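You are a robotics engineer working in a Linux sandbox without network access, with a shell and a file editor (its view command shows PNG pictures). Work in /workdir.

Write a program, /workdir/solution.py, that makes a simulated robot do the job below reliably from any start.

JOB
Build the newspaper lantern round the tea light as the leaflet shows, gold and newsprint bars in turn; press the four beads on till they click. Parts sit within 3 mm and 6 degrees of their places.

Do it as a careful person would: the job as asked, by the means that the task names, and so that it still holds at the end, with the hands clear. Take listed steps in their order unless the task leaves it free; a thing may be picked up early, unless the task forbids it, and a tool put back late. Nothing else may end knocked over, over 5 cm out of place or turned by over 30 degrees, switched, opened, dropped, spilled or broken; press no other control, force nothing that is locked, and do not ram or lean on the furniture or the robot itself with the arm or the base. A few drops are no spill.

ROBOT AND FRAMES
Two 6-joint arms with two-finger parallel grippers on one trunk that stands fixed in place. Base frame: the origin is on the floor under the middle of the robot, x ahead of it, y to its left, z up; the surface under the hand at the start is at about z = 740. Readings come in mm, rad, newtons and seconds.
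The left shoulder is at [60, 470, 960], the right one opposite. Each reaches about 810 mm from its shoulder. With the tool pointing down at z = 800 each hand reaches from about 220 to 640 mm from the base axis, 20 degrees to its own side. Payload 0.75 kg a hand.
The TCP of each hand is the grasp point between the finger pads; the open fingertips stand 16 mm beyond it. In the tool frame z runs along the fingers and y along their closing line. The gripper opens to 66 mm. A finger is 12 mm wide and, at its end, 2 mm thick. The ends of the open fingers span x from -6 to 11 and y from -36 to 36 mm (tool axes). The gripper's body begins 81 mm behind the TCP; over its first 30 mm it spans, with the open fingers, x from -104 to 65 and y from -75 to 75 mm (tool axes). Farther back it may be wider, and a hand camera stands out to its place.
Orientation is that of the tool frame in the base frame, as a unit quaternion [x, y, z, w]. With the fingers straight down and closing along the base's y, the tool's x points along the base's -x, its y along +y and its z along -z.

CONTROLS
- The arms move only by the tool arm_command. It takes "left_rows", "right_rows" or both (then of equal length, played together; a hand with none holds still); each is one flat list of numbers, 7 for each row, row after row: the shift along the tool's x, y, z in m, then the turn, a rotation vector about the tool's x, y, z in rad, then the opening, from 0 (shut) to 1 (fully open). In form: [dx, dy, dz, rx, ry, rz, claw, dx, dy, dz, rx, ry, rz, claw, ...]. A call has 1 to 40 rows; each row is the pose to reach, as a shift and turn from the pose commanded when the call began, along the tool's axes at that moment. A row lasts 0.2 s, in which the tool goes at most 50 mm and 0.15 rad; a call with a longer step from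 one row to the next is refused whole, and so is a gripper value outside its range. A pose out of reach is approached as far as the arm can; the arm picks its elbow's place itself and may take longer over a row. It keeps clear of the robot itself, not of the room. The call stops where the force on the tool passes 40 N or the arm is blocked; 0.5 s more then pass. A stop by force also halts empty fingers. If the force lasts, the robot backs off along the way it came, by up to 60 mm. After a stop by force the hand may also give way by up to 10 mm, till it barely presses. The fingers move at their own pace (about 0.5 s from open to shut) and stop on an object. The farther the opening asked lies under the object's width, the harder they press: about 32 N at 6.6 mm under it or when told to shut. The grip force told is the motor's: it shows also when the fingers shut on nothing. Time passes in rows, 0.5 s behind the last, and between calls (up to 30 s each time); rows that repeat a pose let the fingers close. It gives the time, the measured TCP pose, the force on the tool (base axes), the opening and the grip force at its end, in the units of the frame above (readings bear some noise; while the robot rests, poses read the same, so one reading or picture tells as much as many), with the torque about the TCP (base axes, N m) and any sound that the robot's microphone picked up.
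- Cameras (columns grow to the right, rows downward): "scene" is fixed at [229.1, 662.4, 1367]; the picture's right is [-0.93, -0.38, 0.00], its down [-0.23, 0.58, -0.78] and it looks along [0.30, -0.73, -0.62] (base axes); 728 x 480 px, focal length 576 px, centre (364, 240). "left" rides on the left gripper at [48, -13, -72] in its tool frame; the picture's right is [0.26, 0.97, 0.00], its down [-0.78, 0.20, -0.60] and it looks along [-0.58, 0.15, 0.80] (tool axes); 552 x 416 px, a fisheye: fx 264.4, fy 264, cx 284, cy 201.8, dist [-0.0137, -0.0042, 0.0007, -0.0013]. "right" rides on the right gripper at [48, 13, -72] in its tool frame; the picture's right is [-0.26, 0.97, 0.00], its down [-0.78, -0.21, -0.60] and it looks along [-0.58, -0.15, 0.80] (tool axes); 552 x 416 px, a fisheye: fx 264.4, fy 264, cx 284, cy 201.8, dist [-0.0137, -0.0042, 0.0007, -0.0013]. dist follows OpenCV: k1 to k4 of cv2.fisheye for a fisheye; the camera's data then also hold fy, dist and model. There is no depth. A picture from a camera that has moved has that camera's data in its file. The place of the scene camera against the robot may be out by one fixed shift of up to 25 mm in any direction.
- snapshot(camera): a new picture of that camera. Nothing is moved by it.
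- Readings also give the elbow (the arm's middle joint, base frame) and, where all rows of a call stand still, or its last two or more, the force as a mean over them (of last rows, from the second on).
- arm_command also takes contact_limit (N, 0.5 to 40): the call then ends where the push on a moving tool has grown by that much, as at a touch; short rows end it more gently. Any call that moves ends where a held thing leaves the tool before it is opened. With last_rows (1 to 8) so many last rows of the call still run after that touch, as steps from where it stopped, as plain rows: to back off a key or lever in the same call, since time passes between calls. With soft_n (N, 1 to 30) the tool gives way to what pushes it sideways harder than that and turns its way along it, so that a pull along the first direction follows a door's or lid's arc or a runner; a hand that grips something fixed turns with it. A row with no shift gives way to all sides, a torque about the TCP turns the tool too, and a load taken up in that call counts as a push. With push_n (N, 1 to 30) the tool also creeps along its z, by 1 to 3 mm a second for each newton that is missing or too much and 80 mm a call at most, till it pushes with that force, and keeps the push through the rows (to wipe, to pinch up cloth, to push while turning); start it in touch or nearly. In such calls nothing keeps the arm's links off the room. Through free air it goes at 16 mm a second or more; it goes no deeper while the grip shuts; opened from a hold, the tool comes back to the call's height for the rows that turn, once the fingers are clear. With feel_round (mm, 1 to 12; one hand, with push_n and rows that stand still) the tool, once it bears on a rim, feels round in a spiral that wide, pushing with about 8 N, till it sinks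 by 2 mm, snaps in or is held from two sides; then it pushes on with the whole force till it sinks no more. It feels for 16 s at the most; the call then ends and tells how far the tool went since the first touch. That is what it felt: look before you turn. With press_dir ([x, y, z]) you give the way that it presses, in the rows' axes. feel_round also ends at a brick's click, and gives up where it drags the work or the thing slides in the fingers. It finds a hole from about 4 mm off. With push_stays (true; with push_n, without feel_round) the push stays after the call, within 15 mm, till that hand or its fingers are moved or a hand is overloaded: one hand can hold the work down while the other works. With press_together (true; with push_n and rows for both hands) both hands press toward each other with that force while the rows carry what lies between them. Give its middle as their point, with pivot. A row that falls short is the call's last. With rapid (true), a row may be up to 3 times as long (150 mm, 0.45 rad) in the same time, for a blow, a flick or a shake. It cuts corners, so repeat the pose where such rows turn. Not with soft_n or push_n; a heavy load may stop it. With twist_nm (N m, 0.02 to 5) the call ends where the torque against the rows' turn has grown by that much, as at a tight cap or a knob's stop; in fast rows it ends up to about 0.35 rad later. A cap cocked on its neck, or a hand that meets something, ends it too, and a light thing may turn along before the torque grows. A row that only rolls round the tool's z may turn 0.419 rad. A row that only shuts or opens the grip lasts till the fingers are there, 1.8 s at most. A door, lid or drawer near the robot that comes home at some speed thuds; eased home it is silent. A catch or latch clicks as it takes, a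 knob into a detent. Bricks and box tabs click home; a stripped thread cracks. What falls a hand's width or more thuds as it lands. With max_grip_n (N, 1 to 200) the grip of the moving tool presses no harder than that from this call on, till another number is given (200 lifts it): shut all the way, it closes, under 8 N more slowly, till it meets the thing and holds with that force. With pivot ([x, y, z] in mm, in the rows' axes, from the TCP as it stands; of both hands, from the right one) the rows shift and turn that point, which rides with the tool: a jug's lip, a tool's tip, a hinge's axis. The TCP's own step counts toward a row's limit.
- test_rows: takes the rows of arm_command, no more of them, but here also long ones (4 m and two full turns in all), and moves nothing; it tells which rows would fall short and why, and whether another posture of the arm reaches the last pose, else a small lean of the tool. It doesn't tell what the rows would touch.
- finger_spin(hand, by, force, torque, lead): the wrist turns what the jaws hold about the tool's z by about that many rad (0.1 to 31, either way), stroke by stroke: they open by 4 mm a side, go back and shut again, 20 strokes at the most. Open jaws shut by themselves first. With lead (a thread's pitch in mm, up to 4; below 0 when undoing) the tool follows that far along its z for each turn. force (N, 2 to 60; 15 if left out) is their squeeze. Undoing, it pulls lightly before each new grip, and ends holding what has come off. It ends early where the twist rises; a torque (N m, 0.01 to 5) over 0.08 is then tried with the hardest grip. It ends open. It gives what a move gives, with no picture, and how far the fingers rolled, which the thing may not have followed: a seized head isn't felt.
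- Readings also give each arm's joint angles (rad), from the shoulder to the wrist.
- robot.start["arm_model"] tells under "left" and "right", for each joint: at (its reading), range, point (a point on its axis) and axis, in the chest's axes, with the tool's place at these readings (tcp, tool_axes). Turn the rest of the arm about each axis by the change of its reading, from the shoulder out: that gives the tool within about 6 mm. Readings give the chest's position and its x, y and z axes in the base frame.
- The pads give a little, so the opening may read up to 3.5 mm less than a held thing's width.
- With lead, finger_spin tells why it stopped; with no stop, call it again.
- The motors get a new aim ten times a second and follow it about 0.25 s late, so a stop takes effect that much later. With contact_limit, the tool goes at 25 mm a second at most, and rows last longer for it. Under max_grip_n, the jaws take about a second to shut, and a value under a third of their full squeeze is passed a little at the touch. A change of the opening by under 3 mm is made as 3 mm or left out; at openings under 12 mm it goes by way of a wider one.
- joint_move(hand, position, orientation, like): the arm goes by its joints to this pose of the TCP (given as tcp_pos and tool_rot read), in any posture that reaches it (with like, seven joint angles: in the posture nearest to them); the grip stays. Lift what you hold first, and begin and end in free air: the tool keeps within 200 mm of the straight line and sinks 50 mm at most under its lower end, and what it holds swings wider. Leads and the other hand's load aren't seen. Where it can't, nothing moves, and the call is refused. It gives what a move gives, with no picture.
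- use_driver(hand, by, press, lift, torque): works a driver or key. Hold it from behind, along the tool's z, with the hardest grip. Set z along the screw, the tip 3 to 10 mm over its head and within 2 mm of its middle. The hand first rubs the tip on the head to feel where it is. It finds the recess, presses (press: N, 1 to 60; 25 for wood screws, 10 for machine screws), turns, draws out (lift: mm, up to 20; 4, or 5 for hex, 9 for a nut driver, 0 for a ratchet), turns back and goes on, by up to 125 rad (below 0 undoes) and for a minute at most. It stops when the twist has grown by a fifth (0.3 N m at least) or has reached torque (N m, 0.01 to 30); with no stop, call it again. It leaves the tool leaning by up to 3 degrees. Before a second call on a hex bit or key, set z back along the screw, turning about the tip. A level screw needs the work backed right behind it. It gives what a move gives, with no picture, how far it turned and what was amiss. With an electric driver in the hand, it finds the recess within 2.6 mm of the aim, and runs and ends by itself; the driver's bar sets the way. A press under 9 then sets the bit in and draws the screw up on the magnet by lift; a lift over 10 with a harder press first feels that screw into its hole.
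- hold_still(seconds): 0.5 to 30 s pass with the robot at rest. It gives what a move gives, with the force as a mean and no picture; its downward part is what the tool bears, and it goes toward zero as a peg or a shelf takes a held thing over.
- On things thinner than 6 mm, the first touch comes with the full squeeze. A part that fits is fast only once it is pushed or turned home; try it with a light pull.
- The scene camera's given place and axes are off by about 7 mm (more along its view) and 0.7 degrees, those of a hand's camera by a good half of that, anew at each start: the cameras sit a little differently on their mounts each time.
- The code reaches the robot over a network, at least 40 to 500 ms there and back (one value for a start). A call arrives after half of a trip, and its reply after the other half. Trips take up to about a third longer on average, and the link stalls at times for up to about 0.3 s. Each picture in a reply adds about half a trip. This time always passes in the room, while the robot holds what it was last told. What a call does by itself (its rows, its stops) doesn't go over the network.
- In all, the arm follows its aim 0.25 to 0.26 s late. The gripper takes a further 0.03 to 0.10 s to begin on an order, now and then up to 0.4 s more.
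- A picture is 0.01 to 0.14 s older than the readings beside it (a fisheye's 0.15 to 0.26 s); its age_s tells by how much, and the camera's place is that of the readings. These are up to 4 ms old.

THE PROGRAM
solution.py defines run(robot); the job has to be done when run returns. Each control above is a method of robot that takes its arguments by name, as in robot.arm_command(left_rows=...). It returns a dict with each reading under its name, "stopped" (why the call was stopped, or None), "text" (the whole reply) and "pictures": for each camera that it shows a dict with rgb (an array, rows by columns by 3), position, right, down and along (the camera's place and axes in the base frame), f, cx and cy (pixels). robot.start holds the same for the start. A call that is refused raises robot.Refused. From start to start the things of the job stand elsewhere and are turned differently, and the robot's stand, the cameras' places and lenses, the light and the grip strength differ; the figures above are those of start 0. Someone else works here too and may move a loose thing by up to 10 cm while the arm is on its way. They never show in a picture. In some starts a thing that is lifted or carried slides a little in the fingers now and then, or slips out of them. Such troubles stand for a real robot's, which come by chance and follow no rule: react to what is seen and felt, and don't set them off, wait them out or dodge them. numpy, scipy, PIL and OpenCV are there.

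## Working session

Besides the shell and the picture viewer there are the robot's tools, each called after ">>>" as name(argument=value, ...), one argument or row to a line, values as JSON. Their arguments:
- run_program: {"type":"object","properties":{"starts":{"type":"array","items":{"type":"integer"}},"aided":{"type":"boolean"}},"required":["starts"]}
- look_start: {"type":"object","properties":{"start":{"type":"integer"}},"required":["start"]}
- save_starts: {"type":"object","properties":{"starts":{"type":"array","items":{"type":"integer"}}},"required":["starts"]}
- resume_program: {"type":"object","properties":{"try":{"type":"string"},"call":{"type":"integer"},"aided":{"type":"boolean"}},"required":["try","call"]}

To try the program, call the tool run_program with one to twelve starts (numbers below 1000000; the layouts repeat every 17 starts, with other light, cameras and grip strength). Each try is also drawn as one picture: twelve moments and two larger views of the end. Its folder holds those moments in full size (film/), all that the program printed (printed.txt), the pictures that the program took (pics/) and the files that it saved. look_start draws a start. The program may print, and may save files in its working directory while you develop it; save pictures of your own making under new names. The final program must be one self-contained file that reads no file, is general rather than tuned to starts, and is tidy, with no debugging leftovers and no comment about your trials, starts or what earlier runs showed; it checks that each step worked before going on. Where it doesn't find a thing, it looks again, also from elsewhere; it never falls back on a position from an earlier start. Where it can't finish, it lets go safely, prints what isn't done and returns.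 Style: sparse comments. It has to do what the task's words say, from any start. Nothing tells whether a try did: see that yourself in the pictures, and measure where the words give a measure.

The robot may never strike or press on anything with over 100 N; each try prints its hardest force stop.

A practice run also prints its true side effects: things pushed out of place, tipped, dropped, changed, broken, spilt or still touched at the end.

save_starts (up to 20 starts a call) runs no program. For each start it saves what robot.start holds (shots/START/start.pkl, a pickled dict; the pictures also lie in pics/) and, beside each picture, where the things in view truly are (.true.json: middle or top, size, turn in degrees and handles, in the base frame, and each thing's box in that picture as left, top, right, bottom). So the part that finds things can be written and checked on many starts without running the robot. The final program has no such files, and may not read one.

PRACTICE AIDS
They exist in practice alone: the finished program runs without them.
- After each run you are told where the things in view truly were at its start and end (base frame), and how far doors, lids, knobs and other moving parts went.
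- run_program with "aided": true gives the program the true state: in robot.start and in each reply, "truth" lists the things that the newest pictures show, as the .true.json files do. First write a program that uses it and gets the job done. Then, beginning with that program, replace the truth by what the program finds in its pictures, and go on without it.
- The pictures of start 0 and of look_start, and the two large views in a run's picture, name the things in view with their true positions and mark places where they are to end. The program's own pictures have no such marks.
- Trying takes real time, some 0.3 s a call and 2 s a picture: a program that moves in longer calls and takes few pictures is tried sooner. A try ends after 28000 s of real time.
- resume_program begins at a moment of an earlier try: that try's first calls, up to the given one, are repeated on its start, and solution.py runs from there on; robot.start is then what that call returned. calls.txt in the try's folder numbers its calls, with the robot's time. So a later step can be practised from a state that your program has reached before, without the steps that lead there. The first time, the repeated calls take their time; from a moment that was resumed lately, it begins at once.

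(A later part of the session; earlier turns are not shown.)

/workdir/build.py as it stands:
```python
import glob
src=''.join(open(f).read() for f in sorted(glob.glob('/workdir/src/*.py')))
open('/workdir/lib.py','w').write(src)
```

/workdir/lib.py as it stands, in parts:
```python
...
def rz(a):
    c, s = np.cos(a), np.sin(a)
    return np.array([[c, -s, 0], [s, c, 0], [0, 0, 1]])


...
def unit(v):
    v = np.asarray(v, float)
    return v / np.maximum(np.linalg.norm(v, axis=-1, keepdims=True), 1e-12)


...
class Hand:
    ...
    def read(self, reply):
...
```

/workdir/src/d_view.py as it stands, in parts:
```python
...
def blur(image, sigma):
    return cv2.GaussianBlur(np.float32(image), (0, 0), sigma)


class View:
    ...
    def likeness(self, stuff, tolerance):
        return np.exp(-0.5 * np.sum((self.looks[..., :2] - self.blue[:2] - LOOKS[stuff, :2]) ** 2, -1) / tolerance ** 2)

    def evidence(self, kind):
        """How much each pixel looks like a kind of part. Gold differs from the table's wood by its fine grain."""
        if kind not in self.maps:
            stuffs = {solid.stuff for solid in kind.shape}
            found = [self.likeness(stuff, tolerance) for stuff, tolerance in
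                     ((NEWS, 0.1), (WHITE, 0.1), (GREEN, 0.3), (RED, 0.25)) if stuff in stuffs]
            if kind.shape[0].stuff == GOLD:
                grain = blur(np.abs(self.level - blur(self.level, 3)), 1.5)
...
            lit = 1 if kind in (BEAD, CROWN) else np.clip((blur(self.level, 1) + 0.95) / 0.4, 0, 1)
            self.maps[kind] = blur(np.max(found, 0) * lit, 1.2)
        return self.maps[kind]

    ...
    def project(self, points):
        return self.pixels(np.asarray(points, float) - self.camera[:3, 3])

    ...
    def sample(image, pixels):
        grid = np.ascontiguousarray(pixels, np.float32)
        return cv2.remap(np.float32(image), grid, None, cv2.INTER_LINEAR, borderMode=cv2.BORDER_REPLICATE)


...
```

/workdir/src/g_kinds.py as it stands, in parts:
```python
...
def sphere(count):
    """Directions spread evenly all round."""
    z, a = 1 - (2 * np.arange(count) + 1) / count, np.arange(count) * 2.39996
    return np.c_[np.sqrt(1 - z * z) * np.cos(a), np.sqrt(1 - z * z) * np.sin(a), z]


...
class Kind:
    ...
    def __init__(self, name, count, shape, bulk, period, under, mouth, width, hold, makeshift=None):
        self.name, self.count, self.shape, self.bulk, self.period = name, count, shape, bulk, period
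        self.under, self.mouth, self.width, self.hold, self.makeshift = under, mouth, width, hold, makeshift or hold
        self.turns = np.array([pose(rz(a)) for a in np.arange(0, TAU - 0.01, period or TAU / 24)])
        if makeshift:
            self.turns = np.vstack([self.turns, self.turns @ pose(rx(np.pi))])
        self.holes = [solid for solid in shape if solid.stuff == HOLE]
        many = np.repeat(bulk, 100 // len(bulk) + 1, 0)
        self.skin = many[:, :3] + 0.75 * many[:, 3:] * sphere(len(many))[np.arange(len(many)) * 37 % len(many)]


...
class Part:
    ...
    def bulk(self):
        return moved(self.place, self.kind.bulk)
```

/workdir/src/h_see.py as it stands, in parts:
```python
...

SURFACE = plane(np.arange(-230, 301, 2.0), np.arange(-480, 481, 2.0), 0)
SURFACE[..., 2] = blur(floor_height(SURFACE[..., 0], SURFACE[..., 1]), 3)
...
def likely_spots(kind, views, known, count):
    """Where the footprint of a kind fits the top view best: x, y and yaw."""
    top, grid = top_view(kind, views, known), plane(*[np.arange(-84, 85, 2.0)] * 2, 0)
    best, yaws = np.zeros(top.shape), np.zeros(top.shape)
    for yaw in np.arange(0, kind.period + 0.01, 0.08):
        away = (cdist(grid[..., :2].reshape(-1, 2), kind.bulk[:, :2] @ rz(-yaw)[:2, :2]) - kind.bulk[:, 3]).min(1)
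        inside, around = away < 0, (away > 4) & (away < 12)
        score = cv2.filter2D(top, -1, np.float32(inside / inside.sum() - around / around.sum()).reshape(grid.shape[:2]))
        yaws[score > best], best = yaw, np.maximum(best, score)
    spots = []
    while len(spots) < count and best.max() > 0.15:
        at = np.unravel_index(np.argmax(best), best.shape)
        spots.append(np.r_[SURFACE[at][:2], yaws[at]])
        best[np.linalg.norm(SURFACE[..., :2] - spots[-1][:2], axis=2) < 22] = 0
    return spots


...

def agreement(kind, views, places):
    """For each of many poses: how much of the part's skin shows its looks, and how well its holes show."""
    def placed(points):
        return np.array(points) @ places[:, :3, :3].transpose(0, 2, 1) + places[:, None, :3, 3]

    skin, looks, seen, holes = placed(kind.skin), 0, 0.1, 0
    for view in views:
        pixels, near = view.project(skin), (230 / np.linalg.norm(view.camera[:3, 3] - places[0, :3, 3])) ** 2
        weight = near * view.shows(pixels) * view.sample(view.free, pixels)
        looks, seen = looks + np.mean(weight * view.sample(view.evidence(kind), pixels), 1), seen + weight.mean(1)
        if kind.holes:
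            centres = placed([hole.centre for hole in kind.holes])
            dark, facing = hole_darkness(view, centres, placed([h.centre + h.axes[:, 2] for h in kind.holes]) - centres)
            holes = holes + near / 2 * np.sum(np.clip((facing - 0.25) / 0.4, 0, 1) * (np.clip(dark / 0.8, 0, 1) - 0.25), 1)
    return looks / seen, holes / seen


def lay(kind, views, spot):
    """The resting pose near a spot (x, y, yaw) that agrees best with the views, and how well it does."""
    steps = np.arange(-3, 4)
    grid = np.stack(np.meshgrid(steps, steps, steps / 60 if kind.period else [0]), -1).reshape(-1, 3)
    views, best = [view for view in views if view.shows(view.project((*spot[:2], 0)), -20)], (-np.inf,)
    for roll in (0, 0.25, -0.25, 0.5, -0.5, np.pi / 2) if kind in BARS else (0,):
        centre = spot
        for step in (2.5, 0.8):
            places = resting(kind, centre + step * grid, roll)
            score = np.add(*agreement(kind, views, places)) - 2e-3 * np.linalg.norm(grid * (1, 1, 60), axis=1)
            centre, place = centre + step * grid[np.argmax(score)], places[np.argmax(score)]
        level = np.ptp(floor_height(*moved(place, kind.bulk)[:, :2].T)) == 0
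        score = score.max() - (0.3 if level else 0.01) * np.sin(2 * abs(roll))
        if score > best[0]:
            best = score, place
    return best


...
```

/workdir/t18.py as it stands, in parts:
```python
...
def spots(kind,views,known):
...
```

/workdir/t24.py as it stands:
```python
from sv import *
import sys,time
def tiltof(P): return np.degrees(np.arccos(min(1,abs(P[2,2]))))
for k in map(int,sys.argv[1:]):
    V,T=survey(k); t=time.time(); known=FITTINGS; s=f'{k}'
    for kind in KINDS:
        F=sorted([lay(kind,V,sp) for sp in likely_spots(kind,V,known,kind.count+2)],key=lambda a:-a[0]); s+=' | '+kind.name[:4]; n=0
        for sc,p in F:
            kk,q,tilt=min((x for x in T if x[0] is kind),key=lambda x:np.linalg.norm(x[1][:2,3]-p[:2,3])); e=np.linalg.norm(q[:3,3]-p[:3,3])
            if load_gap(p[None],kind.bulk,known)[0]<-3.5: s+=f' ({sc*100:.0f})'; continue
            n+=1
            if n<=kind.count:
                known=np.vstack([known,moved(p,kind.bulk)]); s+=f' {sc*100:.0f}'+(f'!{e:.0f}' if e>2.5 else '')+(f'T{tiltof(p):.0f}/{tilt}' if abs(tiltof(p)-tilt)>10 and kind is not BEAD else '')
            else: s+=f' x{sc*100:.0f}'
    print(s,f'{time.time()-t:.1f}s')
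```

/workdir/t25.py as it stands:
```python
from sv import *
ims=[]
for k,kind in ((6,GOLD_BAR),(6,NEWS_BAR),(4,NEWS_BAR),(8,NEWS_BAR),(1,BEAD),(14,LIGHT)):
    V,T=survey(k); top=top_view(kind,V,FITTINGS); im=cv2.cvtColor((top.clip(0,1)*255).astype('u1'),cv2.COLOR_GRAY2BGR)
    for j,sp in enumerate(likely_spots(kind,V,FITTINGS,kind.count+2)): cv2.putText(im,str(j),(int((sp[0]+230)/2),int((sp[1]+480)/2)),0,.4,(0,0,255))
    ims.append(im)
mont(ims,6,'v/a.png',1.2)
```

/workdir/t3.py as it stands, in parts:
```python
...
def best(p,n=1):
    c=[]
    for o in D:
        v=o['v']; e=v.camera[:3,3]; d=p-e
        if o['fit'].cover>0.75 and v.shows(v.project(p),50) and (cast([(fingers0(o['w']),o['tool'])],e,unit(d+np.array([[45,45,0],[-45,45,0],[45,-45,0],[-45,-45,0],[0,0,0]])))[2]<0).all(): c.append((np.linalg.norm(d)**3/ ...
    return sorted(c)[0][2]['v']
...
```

View /workdir/v/a.png

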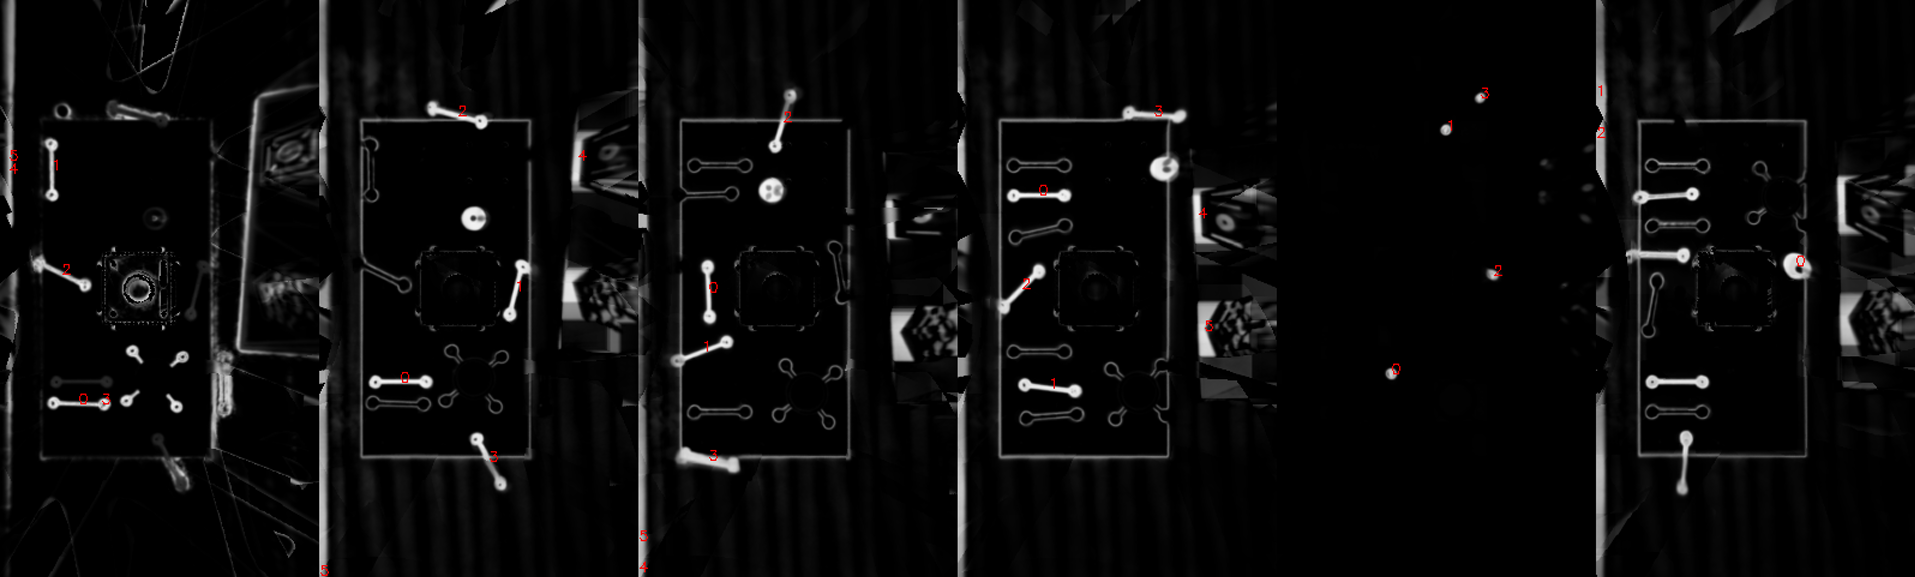

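```bash
cd /workdir; python - <<'E'
p='src/d_view.py'; s=open(p).read()
s=s.replace('''                grain = blur(np.abs(self.level - blur(self.level, 3)), 1.5)
                found.append(self.likeness(GOLD, 0.16) * np.clip((grain - 0.015) / 0.05, 0, 1))''','''                golden = cv2.erode(self.likeness(GOLD, 0.16), np.ones((3, 3))) ** 3 + 1e-4
                mean = blur(self.level * golden, 2.5) / blur(golden, 2.5)
                grain = blur(np.abs(self.level - mean) * golden, 1.5) / blur(golden, 1.5)
                found.append(self.likeness(GOLD, 0.16) * np.clip((grain - 0.015) / 0.04, 0, 1))''')
open(p,'w').write(s)
p='src/h_see.py'; s=open(p).read()
s=s.replace("np.arange(-230, 301, 2.0), np.arange(-480","np.arange(-204, 301, 2.0), np.arange(-480")
s=s.replace("best[np.linalg.norm(SURFACE[..., :2] - spots[-1][:2], axis=2) < 22] = 0","""local = (SURFACE - SURFACE[at]) @ rz(yaws[at])
        best[np.hypot(np.maximum(np.abs(local[..., 0]) - kind.bulk[:, 0].max(), 0), local[..., 1]) < 14] = 0""")
s=s.replace('''    skin, looks, seen, holes = placed(kind.skin), 0, 0.1, 0
''','''    probes, looks, seen, holes = placed(kind.probes), 0, 0.1, 0
''').replace("view.project(skin), (230","view.project(probes), (230").replace('''        looks, seen = looks + np.mean(weight * view.sample(view.evidence(kind), pixels), 1), seen + weight.mean(1)
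''','''        looks, seen = looks + (weight * view.sample(view.evidence(kind), pixels)) @ kind.signs, seen + weight.mean(1)
''').replace("return looks / seen, holes / seen","return (looks + holes) / seen").replace("np.add(*agreement(kind, views, places))","agreement(kind, views, places)")
s=s.replace('"""For each of many poses: how much of the part\'s skin shows its looks, and how well its holes show."""','"""For each of many poses: how well the part\'s looks show on it and not beside it, and how well its holes show."""')
open(p,'w').write(s)
p='src/g_kinds.py'; s=open(p).read()
s=s.replace('''        self.skin = many[:, :3] + 0.75 * many[:, 3:] * sphere(len(many))[np.arange(len(many)) * 37 % len(many)]
''','''        ways = sphere(len(many))[np.arange(len(many)) * 37 % len(many)]
        skin, halo = many[:, :3] + 0.75 * many[:, 3:] * ways, many[:, :3] + (many[:, 3:] + 11) * unit(ways * (1, 1, 0))
        halo = halo[(cdist(halo, bulk[:, :3]) - bulk[:, 3]).min(1) > 8]
        self.probes = np.vstack([skin, halo])
        self.signs = np.r_[np.full(len(skin), 1 / len(skin)), np.full(len(halo), -0.6 / len(halo))]
''')
open(p,'w').write(s)
E
python build.py; sed -i 's/sp\[0\]+230/sp[0]+204/' t25.py; python t25.py
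(python t24.py $(seq 0 8) > /tmp/o1 &  python t24.py $(seq 9 16) > /tmp/o2; wait); sleep 8; cat /tmp/o1 /tmp/o2
```

```text
0 | crow 57 (15) (11) | tea  74 x43 x38 | news 146 139 136 98 x50 x36 | gold 132 127 122 121 (53) x16 | bead 74 65 64 61 x28 x20 10.2s
1 | crow 58 (18) (12) | tea  70!3 x44 x35 | news 154 148 146T14/0 134 x46 x45 | gold 136 136 130 126 (18) x4 | bead 66 65 59 54!8 10.4s
2 | crow 60 x20 (15) | tea  75 x32 x32 | news 150 150 143 138 (74) x43 | gold 133 132 127 107!3 (103) x12 | bead 70 67 64 64!3 x25 x20 10.3s
3 | crow 59 (14) (12) | tea  68!3 x49 x43 | news 142 142 137 132 (71) x44 | gold 115 115 105 90 (82) (51) | bead 74 70 69 64 10.6s
4 | crow 59 x19 x9 | tea  73 x48 x33 | news 148 134 130 74T17/31 x37 x34 | gold 136 132 127 101 (100) x20 | bead 71 71 65 50 (49) x37 10.4s
5 | crow 58 (21) (17) | tea  72!3 x44 x31 | news 149 149 137 109 x37 x36 | gold 136 132 126 125 x16 x13 | bead 72 71 63 54 10.7s
6 | crow 59 (21) (14) | tea  75 x47 x34 | news 142 132 125 111 (59) x42 | gold 137 133 132 (88) (52) 44 | bead 74 67 66 61 10.4s
7 | crow 58 (10) (10) | tea  71!3 x44 x36 | news 140 130 127 99 x49 x48 | gold 129 122 122 119 (23) x12 | bead 69 66 66 58!3 10.1s
8 | crow 58 (26) (14) | tea  68 x42 x42 | news 146 146 136 102 x41 x39 | gold 127 125 122 115 (30) x25 | bead 71 70 69 60 10.5s
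9 | crow 61 (24) (20) | tea  73 x38 x34 | news 139 134 114 53 (49) x43 | gold 136 131 121 107 x9 x7 | bead 71 69 67 66 10.7s
10 | crow 49 (18) (11) | tea  75 x37 x32 | news 156 152 133 (98) 90!3T9/27 x44 | gold 146 131 123 111 (49) x15 | bead 67 66 61 60 x27 x21 9.8s
11 | crow 55 (16) (9) | tea  75 x41 x37 | news 151 149 132 131T14/0 x43 x39 | gold 139 130 126 108 (21) (17) | bead 68 65 63 60 10.3s
12 | crow 60 x19 x12 | tea  75 x44 x35 | news 135 129 120 (76) 55 x37 | gold 137 132T14/1 130 128T15/3 x26 x17 | bead 66 64 61 59 10.5s
13 | crow 54 x20 x18 | tea  72 x41 x34 | news 151 125 89!3 (61) 53 x41 | gold 142 140 119 119 (92) x15 | bead 71 67 65 46 x24 10.8s
14 | crow 57 x12 x11 | tea  60 x42 x37 | news 140 140 138 96 x42 x40 | gold 125 125 121 121 (59) x17 | bead 71 69 66 55 10.1s
15 | crow 57 x22 (17) | tea  64 x44 x44 | news 150 150 145 143 x37 x37 | gold 146 137 133 126 (62) (24) | bead 68 64 61 60 x26 x21 10.9s
16 | crow 59 (16) x9 | tea  78 x46 x42 | news 151 143 114!3 112 x50 x39 | gold 138 127 123 (92) 89 x16 | bead 70 69 64 62 x26 x23 9.6s
```

View /workdir/v/a.png

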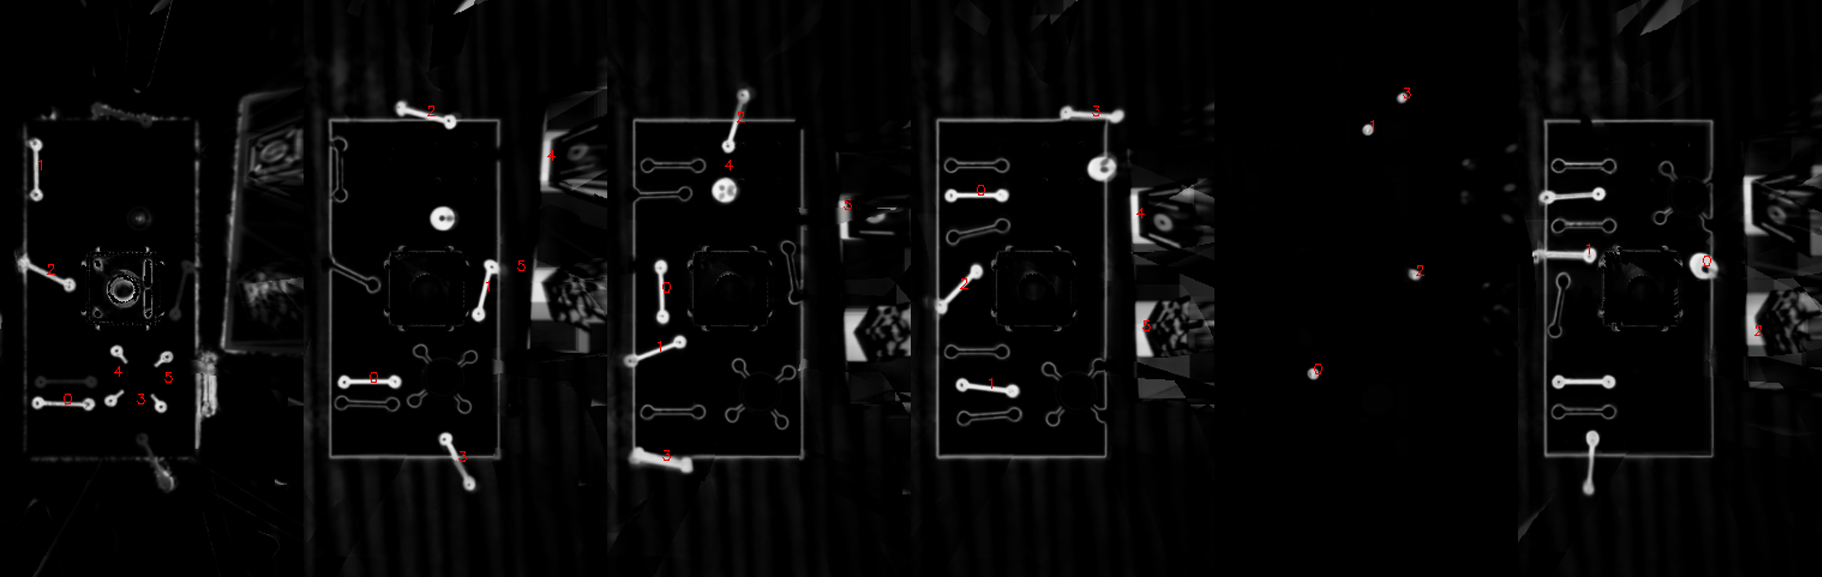

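```bash
cd /workdir && ls && wc -l src/*.py && cat src/a_base.py src/b_solids.py src/c_models.py
```

```text
__pycache__
aided.py
build.py
dev.py
err.pkl
kin.py
lib.py
mont.py
old
pics
runs
shots
show.py
solution.py
src
start0
sv.py
t1.py
t10.py
t11.py
t12.py
t13.py
t14.py
t15.py
t16.py
t17.py
t18.py
t19.py
t2.py
t20.py
t21.py
t22.py
t23.py
t24.py
t25.py
t3.py
t4.py
t5.py
t6.py
t7.py
t8.py
t9.py
tm.py
tm2.py
v
x_b2.py
x_bars.py
x_beads.py
xp.py
   89 src/a_base.py
  144 src/b_solids.py
   37 src/c_models.py
  164 src/d_view.py
  201 src/e_arm.py
   85 src/f_room.py
  105 src/g_kinds.py
  134 src/h_see.py
  169 src/i_cell.py
   42 src/j_find.py
  153 src/k_job.py
 1323 total
"""Builds the newspaper lantern: tea light, four layers of bars, crown, four beads.

The hand cameras do all the seeing: outlines of solid models are fitted to their pictures, which
tells where the parts are and how far each arm truly is from its readings. Units are mm and rad.
"""
import cv2
import numpy as np
from scipy.ndimage import gaussian_filter1d
from scipy.spatial import ConvexHull, cKDTree
from scipy.spatial.distance import cdist
from scipy.spatial.transform import Rotation

TAU = 2 * np.pi
UP = np.array([0.0, 0.0, 1.0])
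log = print  # DEV


# ---------------------------------------------------------------- rigid motions

def rot(vector):
    return Rotation.from_rotvec(vector).as_matrix()


def rotvec(matrix):
    return Rotation.from_matrix(matrix[:3, :3]).as_rotvec()


def rx(a):
    c, s = np.cos(a), np.sin(a)
    return np.array([[1, 0, 0], [0, c, -s], [0, s, c]])


def ry(a):
    c, s = np.cos(a), np.sin(a)
    return np.array([[c, 0, s], [0, 1, 0], [-s, 0, c]])


def rz(a):
    c, s = np.cos(a), np.sin(a)
    return np.array([[c, -s, 0], [s, c, 0], [0, 0, 1]])


def pose(turn=None, place=(0, 0, 0)):
    m = np.eye(4)
    if turn is not None:
        m[:3, :3] = turn
    m[:3, 3] = place
    return m


def shift(x=0.0, y=0.0, z=0.0):
    return pose(None, (x, y, z))


def inv(m):
    return pose(m[:3, :3].T, -m[:3, :3].T @ m[:3, 3])


def carry(m, points):
    return np.asarray(points, float) @ m[:3, :3].T + m[:3, 3]


def twist(m):
    return np.r_[m[:3, 3], rotvec(m)]


def untwist(t):
    return pose(rot(t[3:]), t[:3])


def unit(v):
    v = np.asarray(v, float)
    return v / np.maximum(np.linalg.norm(v, axis=-1, keepdims=True), 1e-12)


def swing(a, b):
    """The least turn that takes direction a to direction b."""
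    axis = np.cross(a, b)
    if np.linalg.norm(axis) < 1e-9:
        axis = np.cross(a, np.roll(a, 1) + [0.3, 0, 0])
    return rot(unit(axis) * np.arccos(np.clip(np.dot(unit(a), unit(b)), -1, 1)))


def yaw_of(m):
    return np.arctan2(m[1, 0], m[0, 0])


def wrap(angle, period=TAU):
    return (angle + period / 2) % period - period / 2


# ---------------------------------------------------------------- solids

class Cylinder:
    def __init__(self, start, end, radius, stuff, rims=True):
        start, end = np.array(start, float), np.array(end, float)
        self.centre, self.axis = (start + end) / 2, unit(end - start)
        self.half, self.radius = np.linalg.norm(end - start) / 2, radius
        self.stuff, self.rims = stuff, rims
        self.bound = np.hypot(self.half, radius)

    def hit(self, origin, rays):
        o = origin - self.centre
        oz, dz = o @ self.axis, rays @ self.axis
        dz = np.where(np.abs(dz) < 1e-9, 1e-9, dz)
        a = np.maximum(1 - dz * dz, 1e-12)
        b = rays @ o - oz * dz
        disc = b * b - a * (o @ o - oz * oz - self.radius ** 2)
        root = np.sqrt(np.maximum(disc, 0))
        t0, t1 = (-self.half - oz) / dz, (self.half - oz) / dz
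        near = np.maximum((-b - root) / a, np.minimum(t0, t1))
        far = np.minimum((-b + root) / a, np.maximum(t0, t1))
        return np.where((disc > 0) & (near < far) & (near > 0), near, np.inf)

    def outline(self, eye, step):
        o = eye - self.centre
        height = o @ self.axis
        flat = o - height * self.axis
        away = np.linalg.norm(flat)
        e1 = unit(flat) if away > 1e-6 else swing(UP, self.axis)[:, 0]
        e2 = np.cross(self.axis, e1)
        cos = min(self.radius / max(away, 1e-6), 1.0)
        points, tangents = [np.zeros((0, 3))], [np.zeros((0, 3))]
        if cos < 1:
            count = max(1, int(2 * self.half * away / (o @ o) / step))
            along = ((np.arange(count) + 0.5) / count * 2 - 1)[:, None] * self.half * self.axis
            for sign in (-1, 1):
                points.append(along + self.radius * (cos * e1 + sign * np.sqrt(1 - cos * cos) * e2))
                tangents.append(np.tile(self.axis, (count, 1)))
        if self.rims:
            count = max(8, int(TAU * self.radius / np.linalg.norm(o) / step))
            angles = (np.arange(count)[:, None] + 0.5) * TAU / count
            for sign in (-1, 1):
                a = angles[(np.cos(angles[:, 0]) > cos) != (sign * height > self.half)]
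                points.append(self.radius * (np.cos(a) * e1 + np.sin(a) * e2) + sign * self.half * self.axis)
                tangents.append(np.cos(a) * e2 - np.sin(a) * e1)
        return np.vstack(points) + self.centre, np.vstack(tangents)


class Ball:
    def __init__(self, centre, radius, stuff):
        self.centre, self.bound, self.stuff = np.array(centre, float), radius, stuff

    def hit(self, origin, rays):
        o = origin - self.centre
        b = rays @ o
        disc = b * b - o @ o + self.bound ** 2
        near = -b - np.sqrt(np.maximum(disc, 0))
        return np.where((disc > 0) & (near > 0), near, np.inf)

    def outline(self, eye, step):
        e1, e2, toward = swing(UP, eye - self.centre).T
        sin = min(self.bound / np.linalg.norm(eye - self.centre), 0.99)
        count = max(12, int(TAU * sin / step))
        a = np.arange(count)[:, None] * TAU / count
        rim = np.sqrt(1 - sin * sin) * (np.cos(a) * e1 + np.sin(a) * e2) + sin * toward
        return self.centre + self.bound * rim, np.cos(a) * e2 - np.sin(a) * e1


class Spot:
    """The dark mouth of a hole."""

    def __init__(self, centre, normal, radius):
        self.centre, self.axes, self.bound, self.stuff = np.array(centre, float), swing(UP, normal), radius, HOLE

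    def hit(self, origin, rays):
        o, normal = origin - self.centre, self.axes[:, 2]
        depth = -(o @ normal) / np.minimum(rays @ normal, -1e-9)
        return np.where((depth > 0) & (np.linalg.norm(o + depth[:, None] * rays, axis=1) < self.bound), depth - 0.1, np.inf)

    def outline(self, eye, step):
        e1, e2, normal = self.axes.T
        a = np.arange(10 if unit(eye - self.centre) @ normal > 0.4 else 0)[:, None] * TAU / 10
        return self.centre + self.bound * (np.cos(a) * e1 + np.sin(a) * e2), np.cos(a) * e2 - np.sin(a) * e1


class Hull:
    def __init__(self, corners, stuff):
        corners = np.array(corners, float)
        hull = ConvexHull(corners)
        self.corners, self.centre, self.stuff, self.planes = corners, corners.mean(0), stuff, hull.equations
        self.bound = np.linalg.norm(corners - self.centre, axis=1).max()
        self.edges = [(i, j, corners[np.delete(face, k)])
                      for i, face in enumerate(hull.simplices)
                      for k, j in enumerate(hull.neighbors[i]) if i < j]

    def hit(self, origin, rays):
        slope = rays @ self.planes[:, :3].T
        slope = np.where(np.abs(slope) < 1e-9, 1e-9, slope)
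        t = -(self.planes[:, :3] @ origin + self.planes[:, 3]) / slope
        near, far = np.where(slope < 0, t, -np.inf).max(1), np.where(slope > 0, t, np.inf).min(1)
        return np.where((near < far) & (near > 0), near, np.inf)

    def outline(self, eye, step):
        front = self.planes[:, :3] @ eye + self.planes[:, 3] > 0
        points, tangents = [np.zeros((0, 3))], [np.zeros((0, 3))]
        for i, j, (a, b) in self.edges:
            if front[i] != front[j]:
                share = np.linspace(0, 1, 33)
                rays = unit(a + share[:, None] * (b - a) - eye)
                swept = np.r_[0, np.cumsum(np.linalg.norm(np.diff(rays, axis=0), axis=1))]
                count = int(swept[-1] / step)
                share = np.interp((np.arange(count) + 0.5) / max(count, 1) * swept[-1], swept, share)
                points.append(a + share[:, None] * (b - a))
                tangents.append(np.tile(unit(b - a), (count, 1)))
        return np.vstack(points), np.vstack(tangents)


def box(xs, ys, zs, stuff):
    return Hull([(x, y, z) for x in xs for y in ys for z in zs], stuff)


def hoop(radius, thickness, z, stuff, count=20):
    a = np.arange(count + 1) * TAU / count
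    p = np.c_[radius * np.cos(a), radius * np.sin(a), np.full(count + 1, z)]
    return [Cylinder(p[i], p[i + 1], thickness / 2, stuff, rims=False) for i in range(count)]


def cast(bodies, origin, rays):
    """Depth, stuff and body index of what each ray meets first. A body is (solids, pose)."""
    depth = np.full(len(rays), np.inf)
    stuff, which = np.full(len(rays), UNKNOWN), np.full(len(rays), -1)
    for index, (solids, place) in enumerate(bodies):
        o, d = carry(inv(place), origin), rays @ place[:3, :3]
        for solid in solids:
            to = solid.centre - o
            near = np.flatnonzero(to @ to - np.maximum(d @ to, 0) ** 2 < solid.bound ** 2)
            if len(near):
                t = solid.hit(o, d[near])
                first = t < depth[near]
                near = near[first]
                depth[near], stuff[near], which[near] = t[first], solid.stuff, index
    return depth, stuff, which


# ---------------------------------------------------------------- the things

BLUE, TABLE, BROWN, DOWEL, GOLD, NEWS, RED, GREEN, WHITE, BLACK, HOLE, UNKNOWN = range(12)
# Looks of each stuff against the blue board: log(R/G), log(B/G), log(G).
LOOKS = np.array([(0, 0, 0), (0.36, -0.44, 0.27), (0.59, -0.5, -0.37), (0.4, -0.48, -0.04),
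                  (0.41, -0.52, -0.15), (0.25, -0.23, 0.06), (0.8, -0.04, -0.7), (-0.58, -0.68, -0.2),
                  (0.23, -0.22, 0.37), (0.28, -0.24, -1.12), (0.38, -0.45, -1.3), (0.33, -0.38, 0.2)])

BOARD_THICK = 12.0
FOOT_HALF, FOOT_TOP = 60.0, 18.0
SPAN, POST_RADIUS, POST_TOP = 42.0, 2.5, 91.0
EYE_RADIUS, BAR_HEIGHT, BAR_WIDTH = 10.0, 14.0, 7.0
POSTS = np.array([(x, y) for x in (-SPAN, SPAN) for y in (-SPAN, SPAN)])

# The site frame lies on the board's top under the middle of the foot, x along the board's short side.
TABLE_TOP = [box((-400, 500), (-700, 700), (-40, -BOARD_THICK), TABLE)]
BOARD = [box((-160, 120), (-280, 280), (-0.5, 0), BLUE)]
FOOT = ([box((-FOOT_HALF, FOOT_HALF), (-FOOT_HALF, FOOT_HALF), (0, FOOT_TOP), BROWN)]
        + [Cylinder((x, y, FOOT_TOP), (x, y, POST_TOP - POST_RADIUS), POST_RADIUS, DOWEL, rims=False) for x, y in POSTS]
        + [Ball((x, y, POST_TOP - POST_RADIUS), POST_RADIUS, DOWEL) for x, y in POSTS]
        + hoop(23, 4.5, FOOT_TOP + 2, GOLD))
PEGS = [Cylinder((*p, 0), (*p, 10), 3.3, DOWEL) for a in (-64, 64) for b in (-35, 35) for p in ((a, b), (b, a))]


def finger(side, sections):
    return Hull([(x, side * y, z) for z, xs, ys in sections for x in xs for y in ys], BLACK)


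FINGER_END = [(16, (-0.4, 9.4), (0, 0.8)), (-30, (-16.4, 19.1), (4.3, 20.1))]
FINGER_ROOT = [(-30.5, (-17, 18), (4.4, 20)), (-46, (-22, 30), (5, 24)), (-56, (-24, 32), (5, 24)), (-80, (-20, 22), (5, 24))]
FINGERS = {side: [finger(side, FINGER_END), finger(side, FINGER_ROOT)] for side in (-1, 1)}


def finger_bodies(tool, width):
    return [(FINGERS[side], tool @ shift(y=side * width / 2)) for side in (-1, 1)]
```

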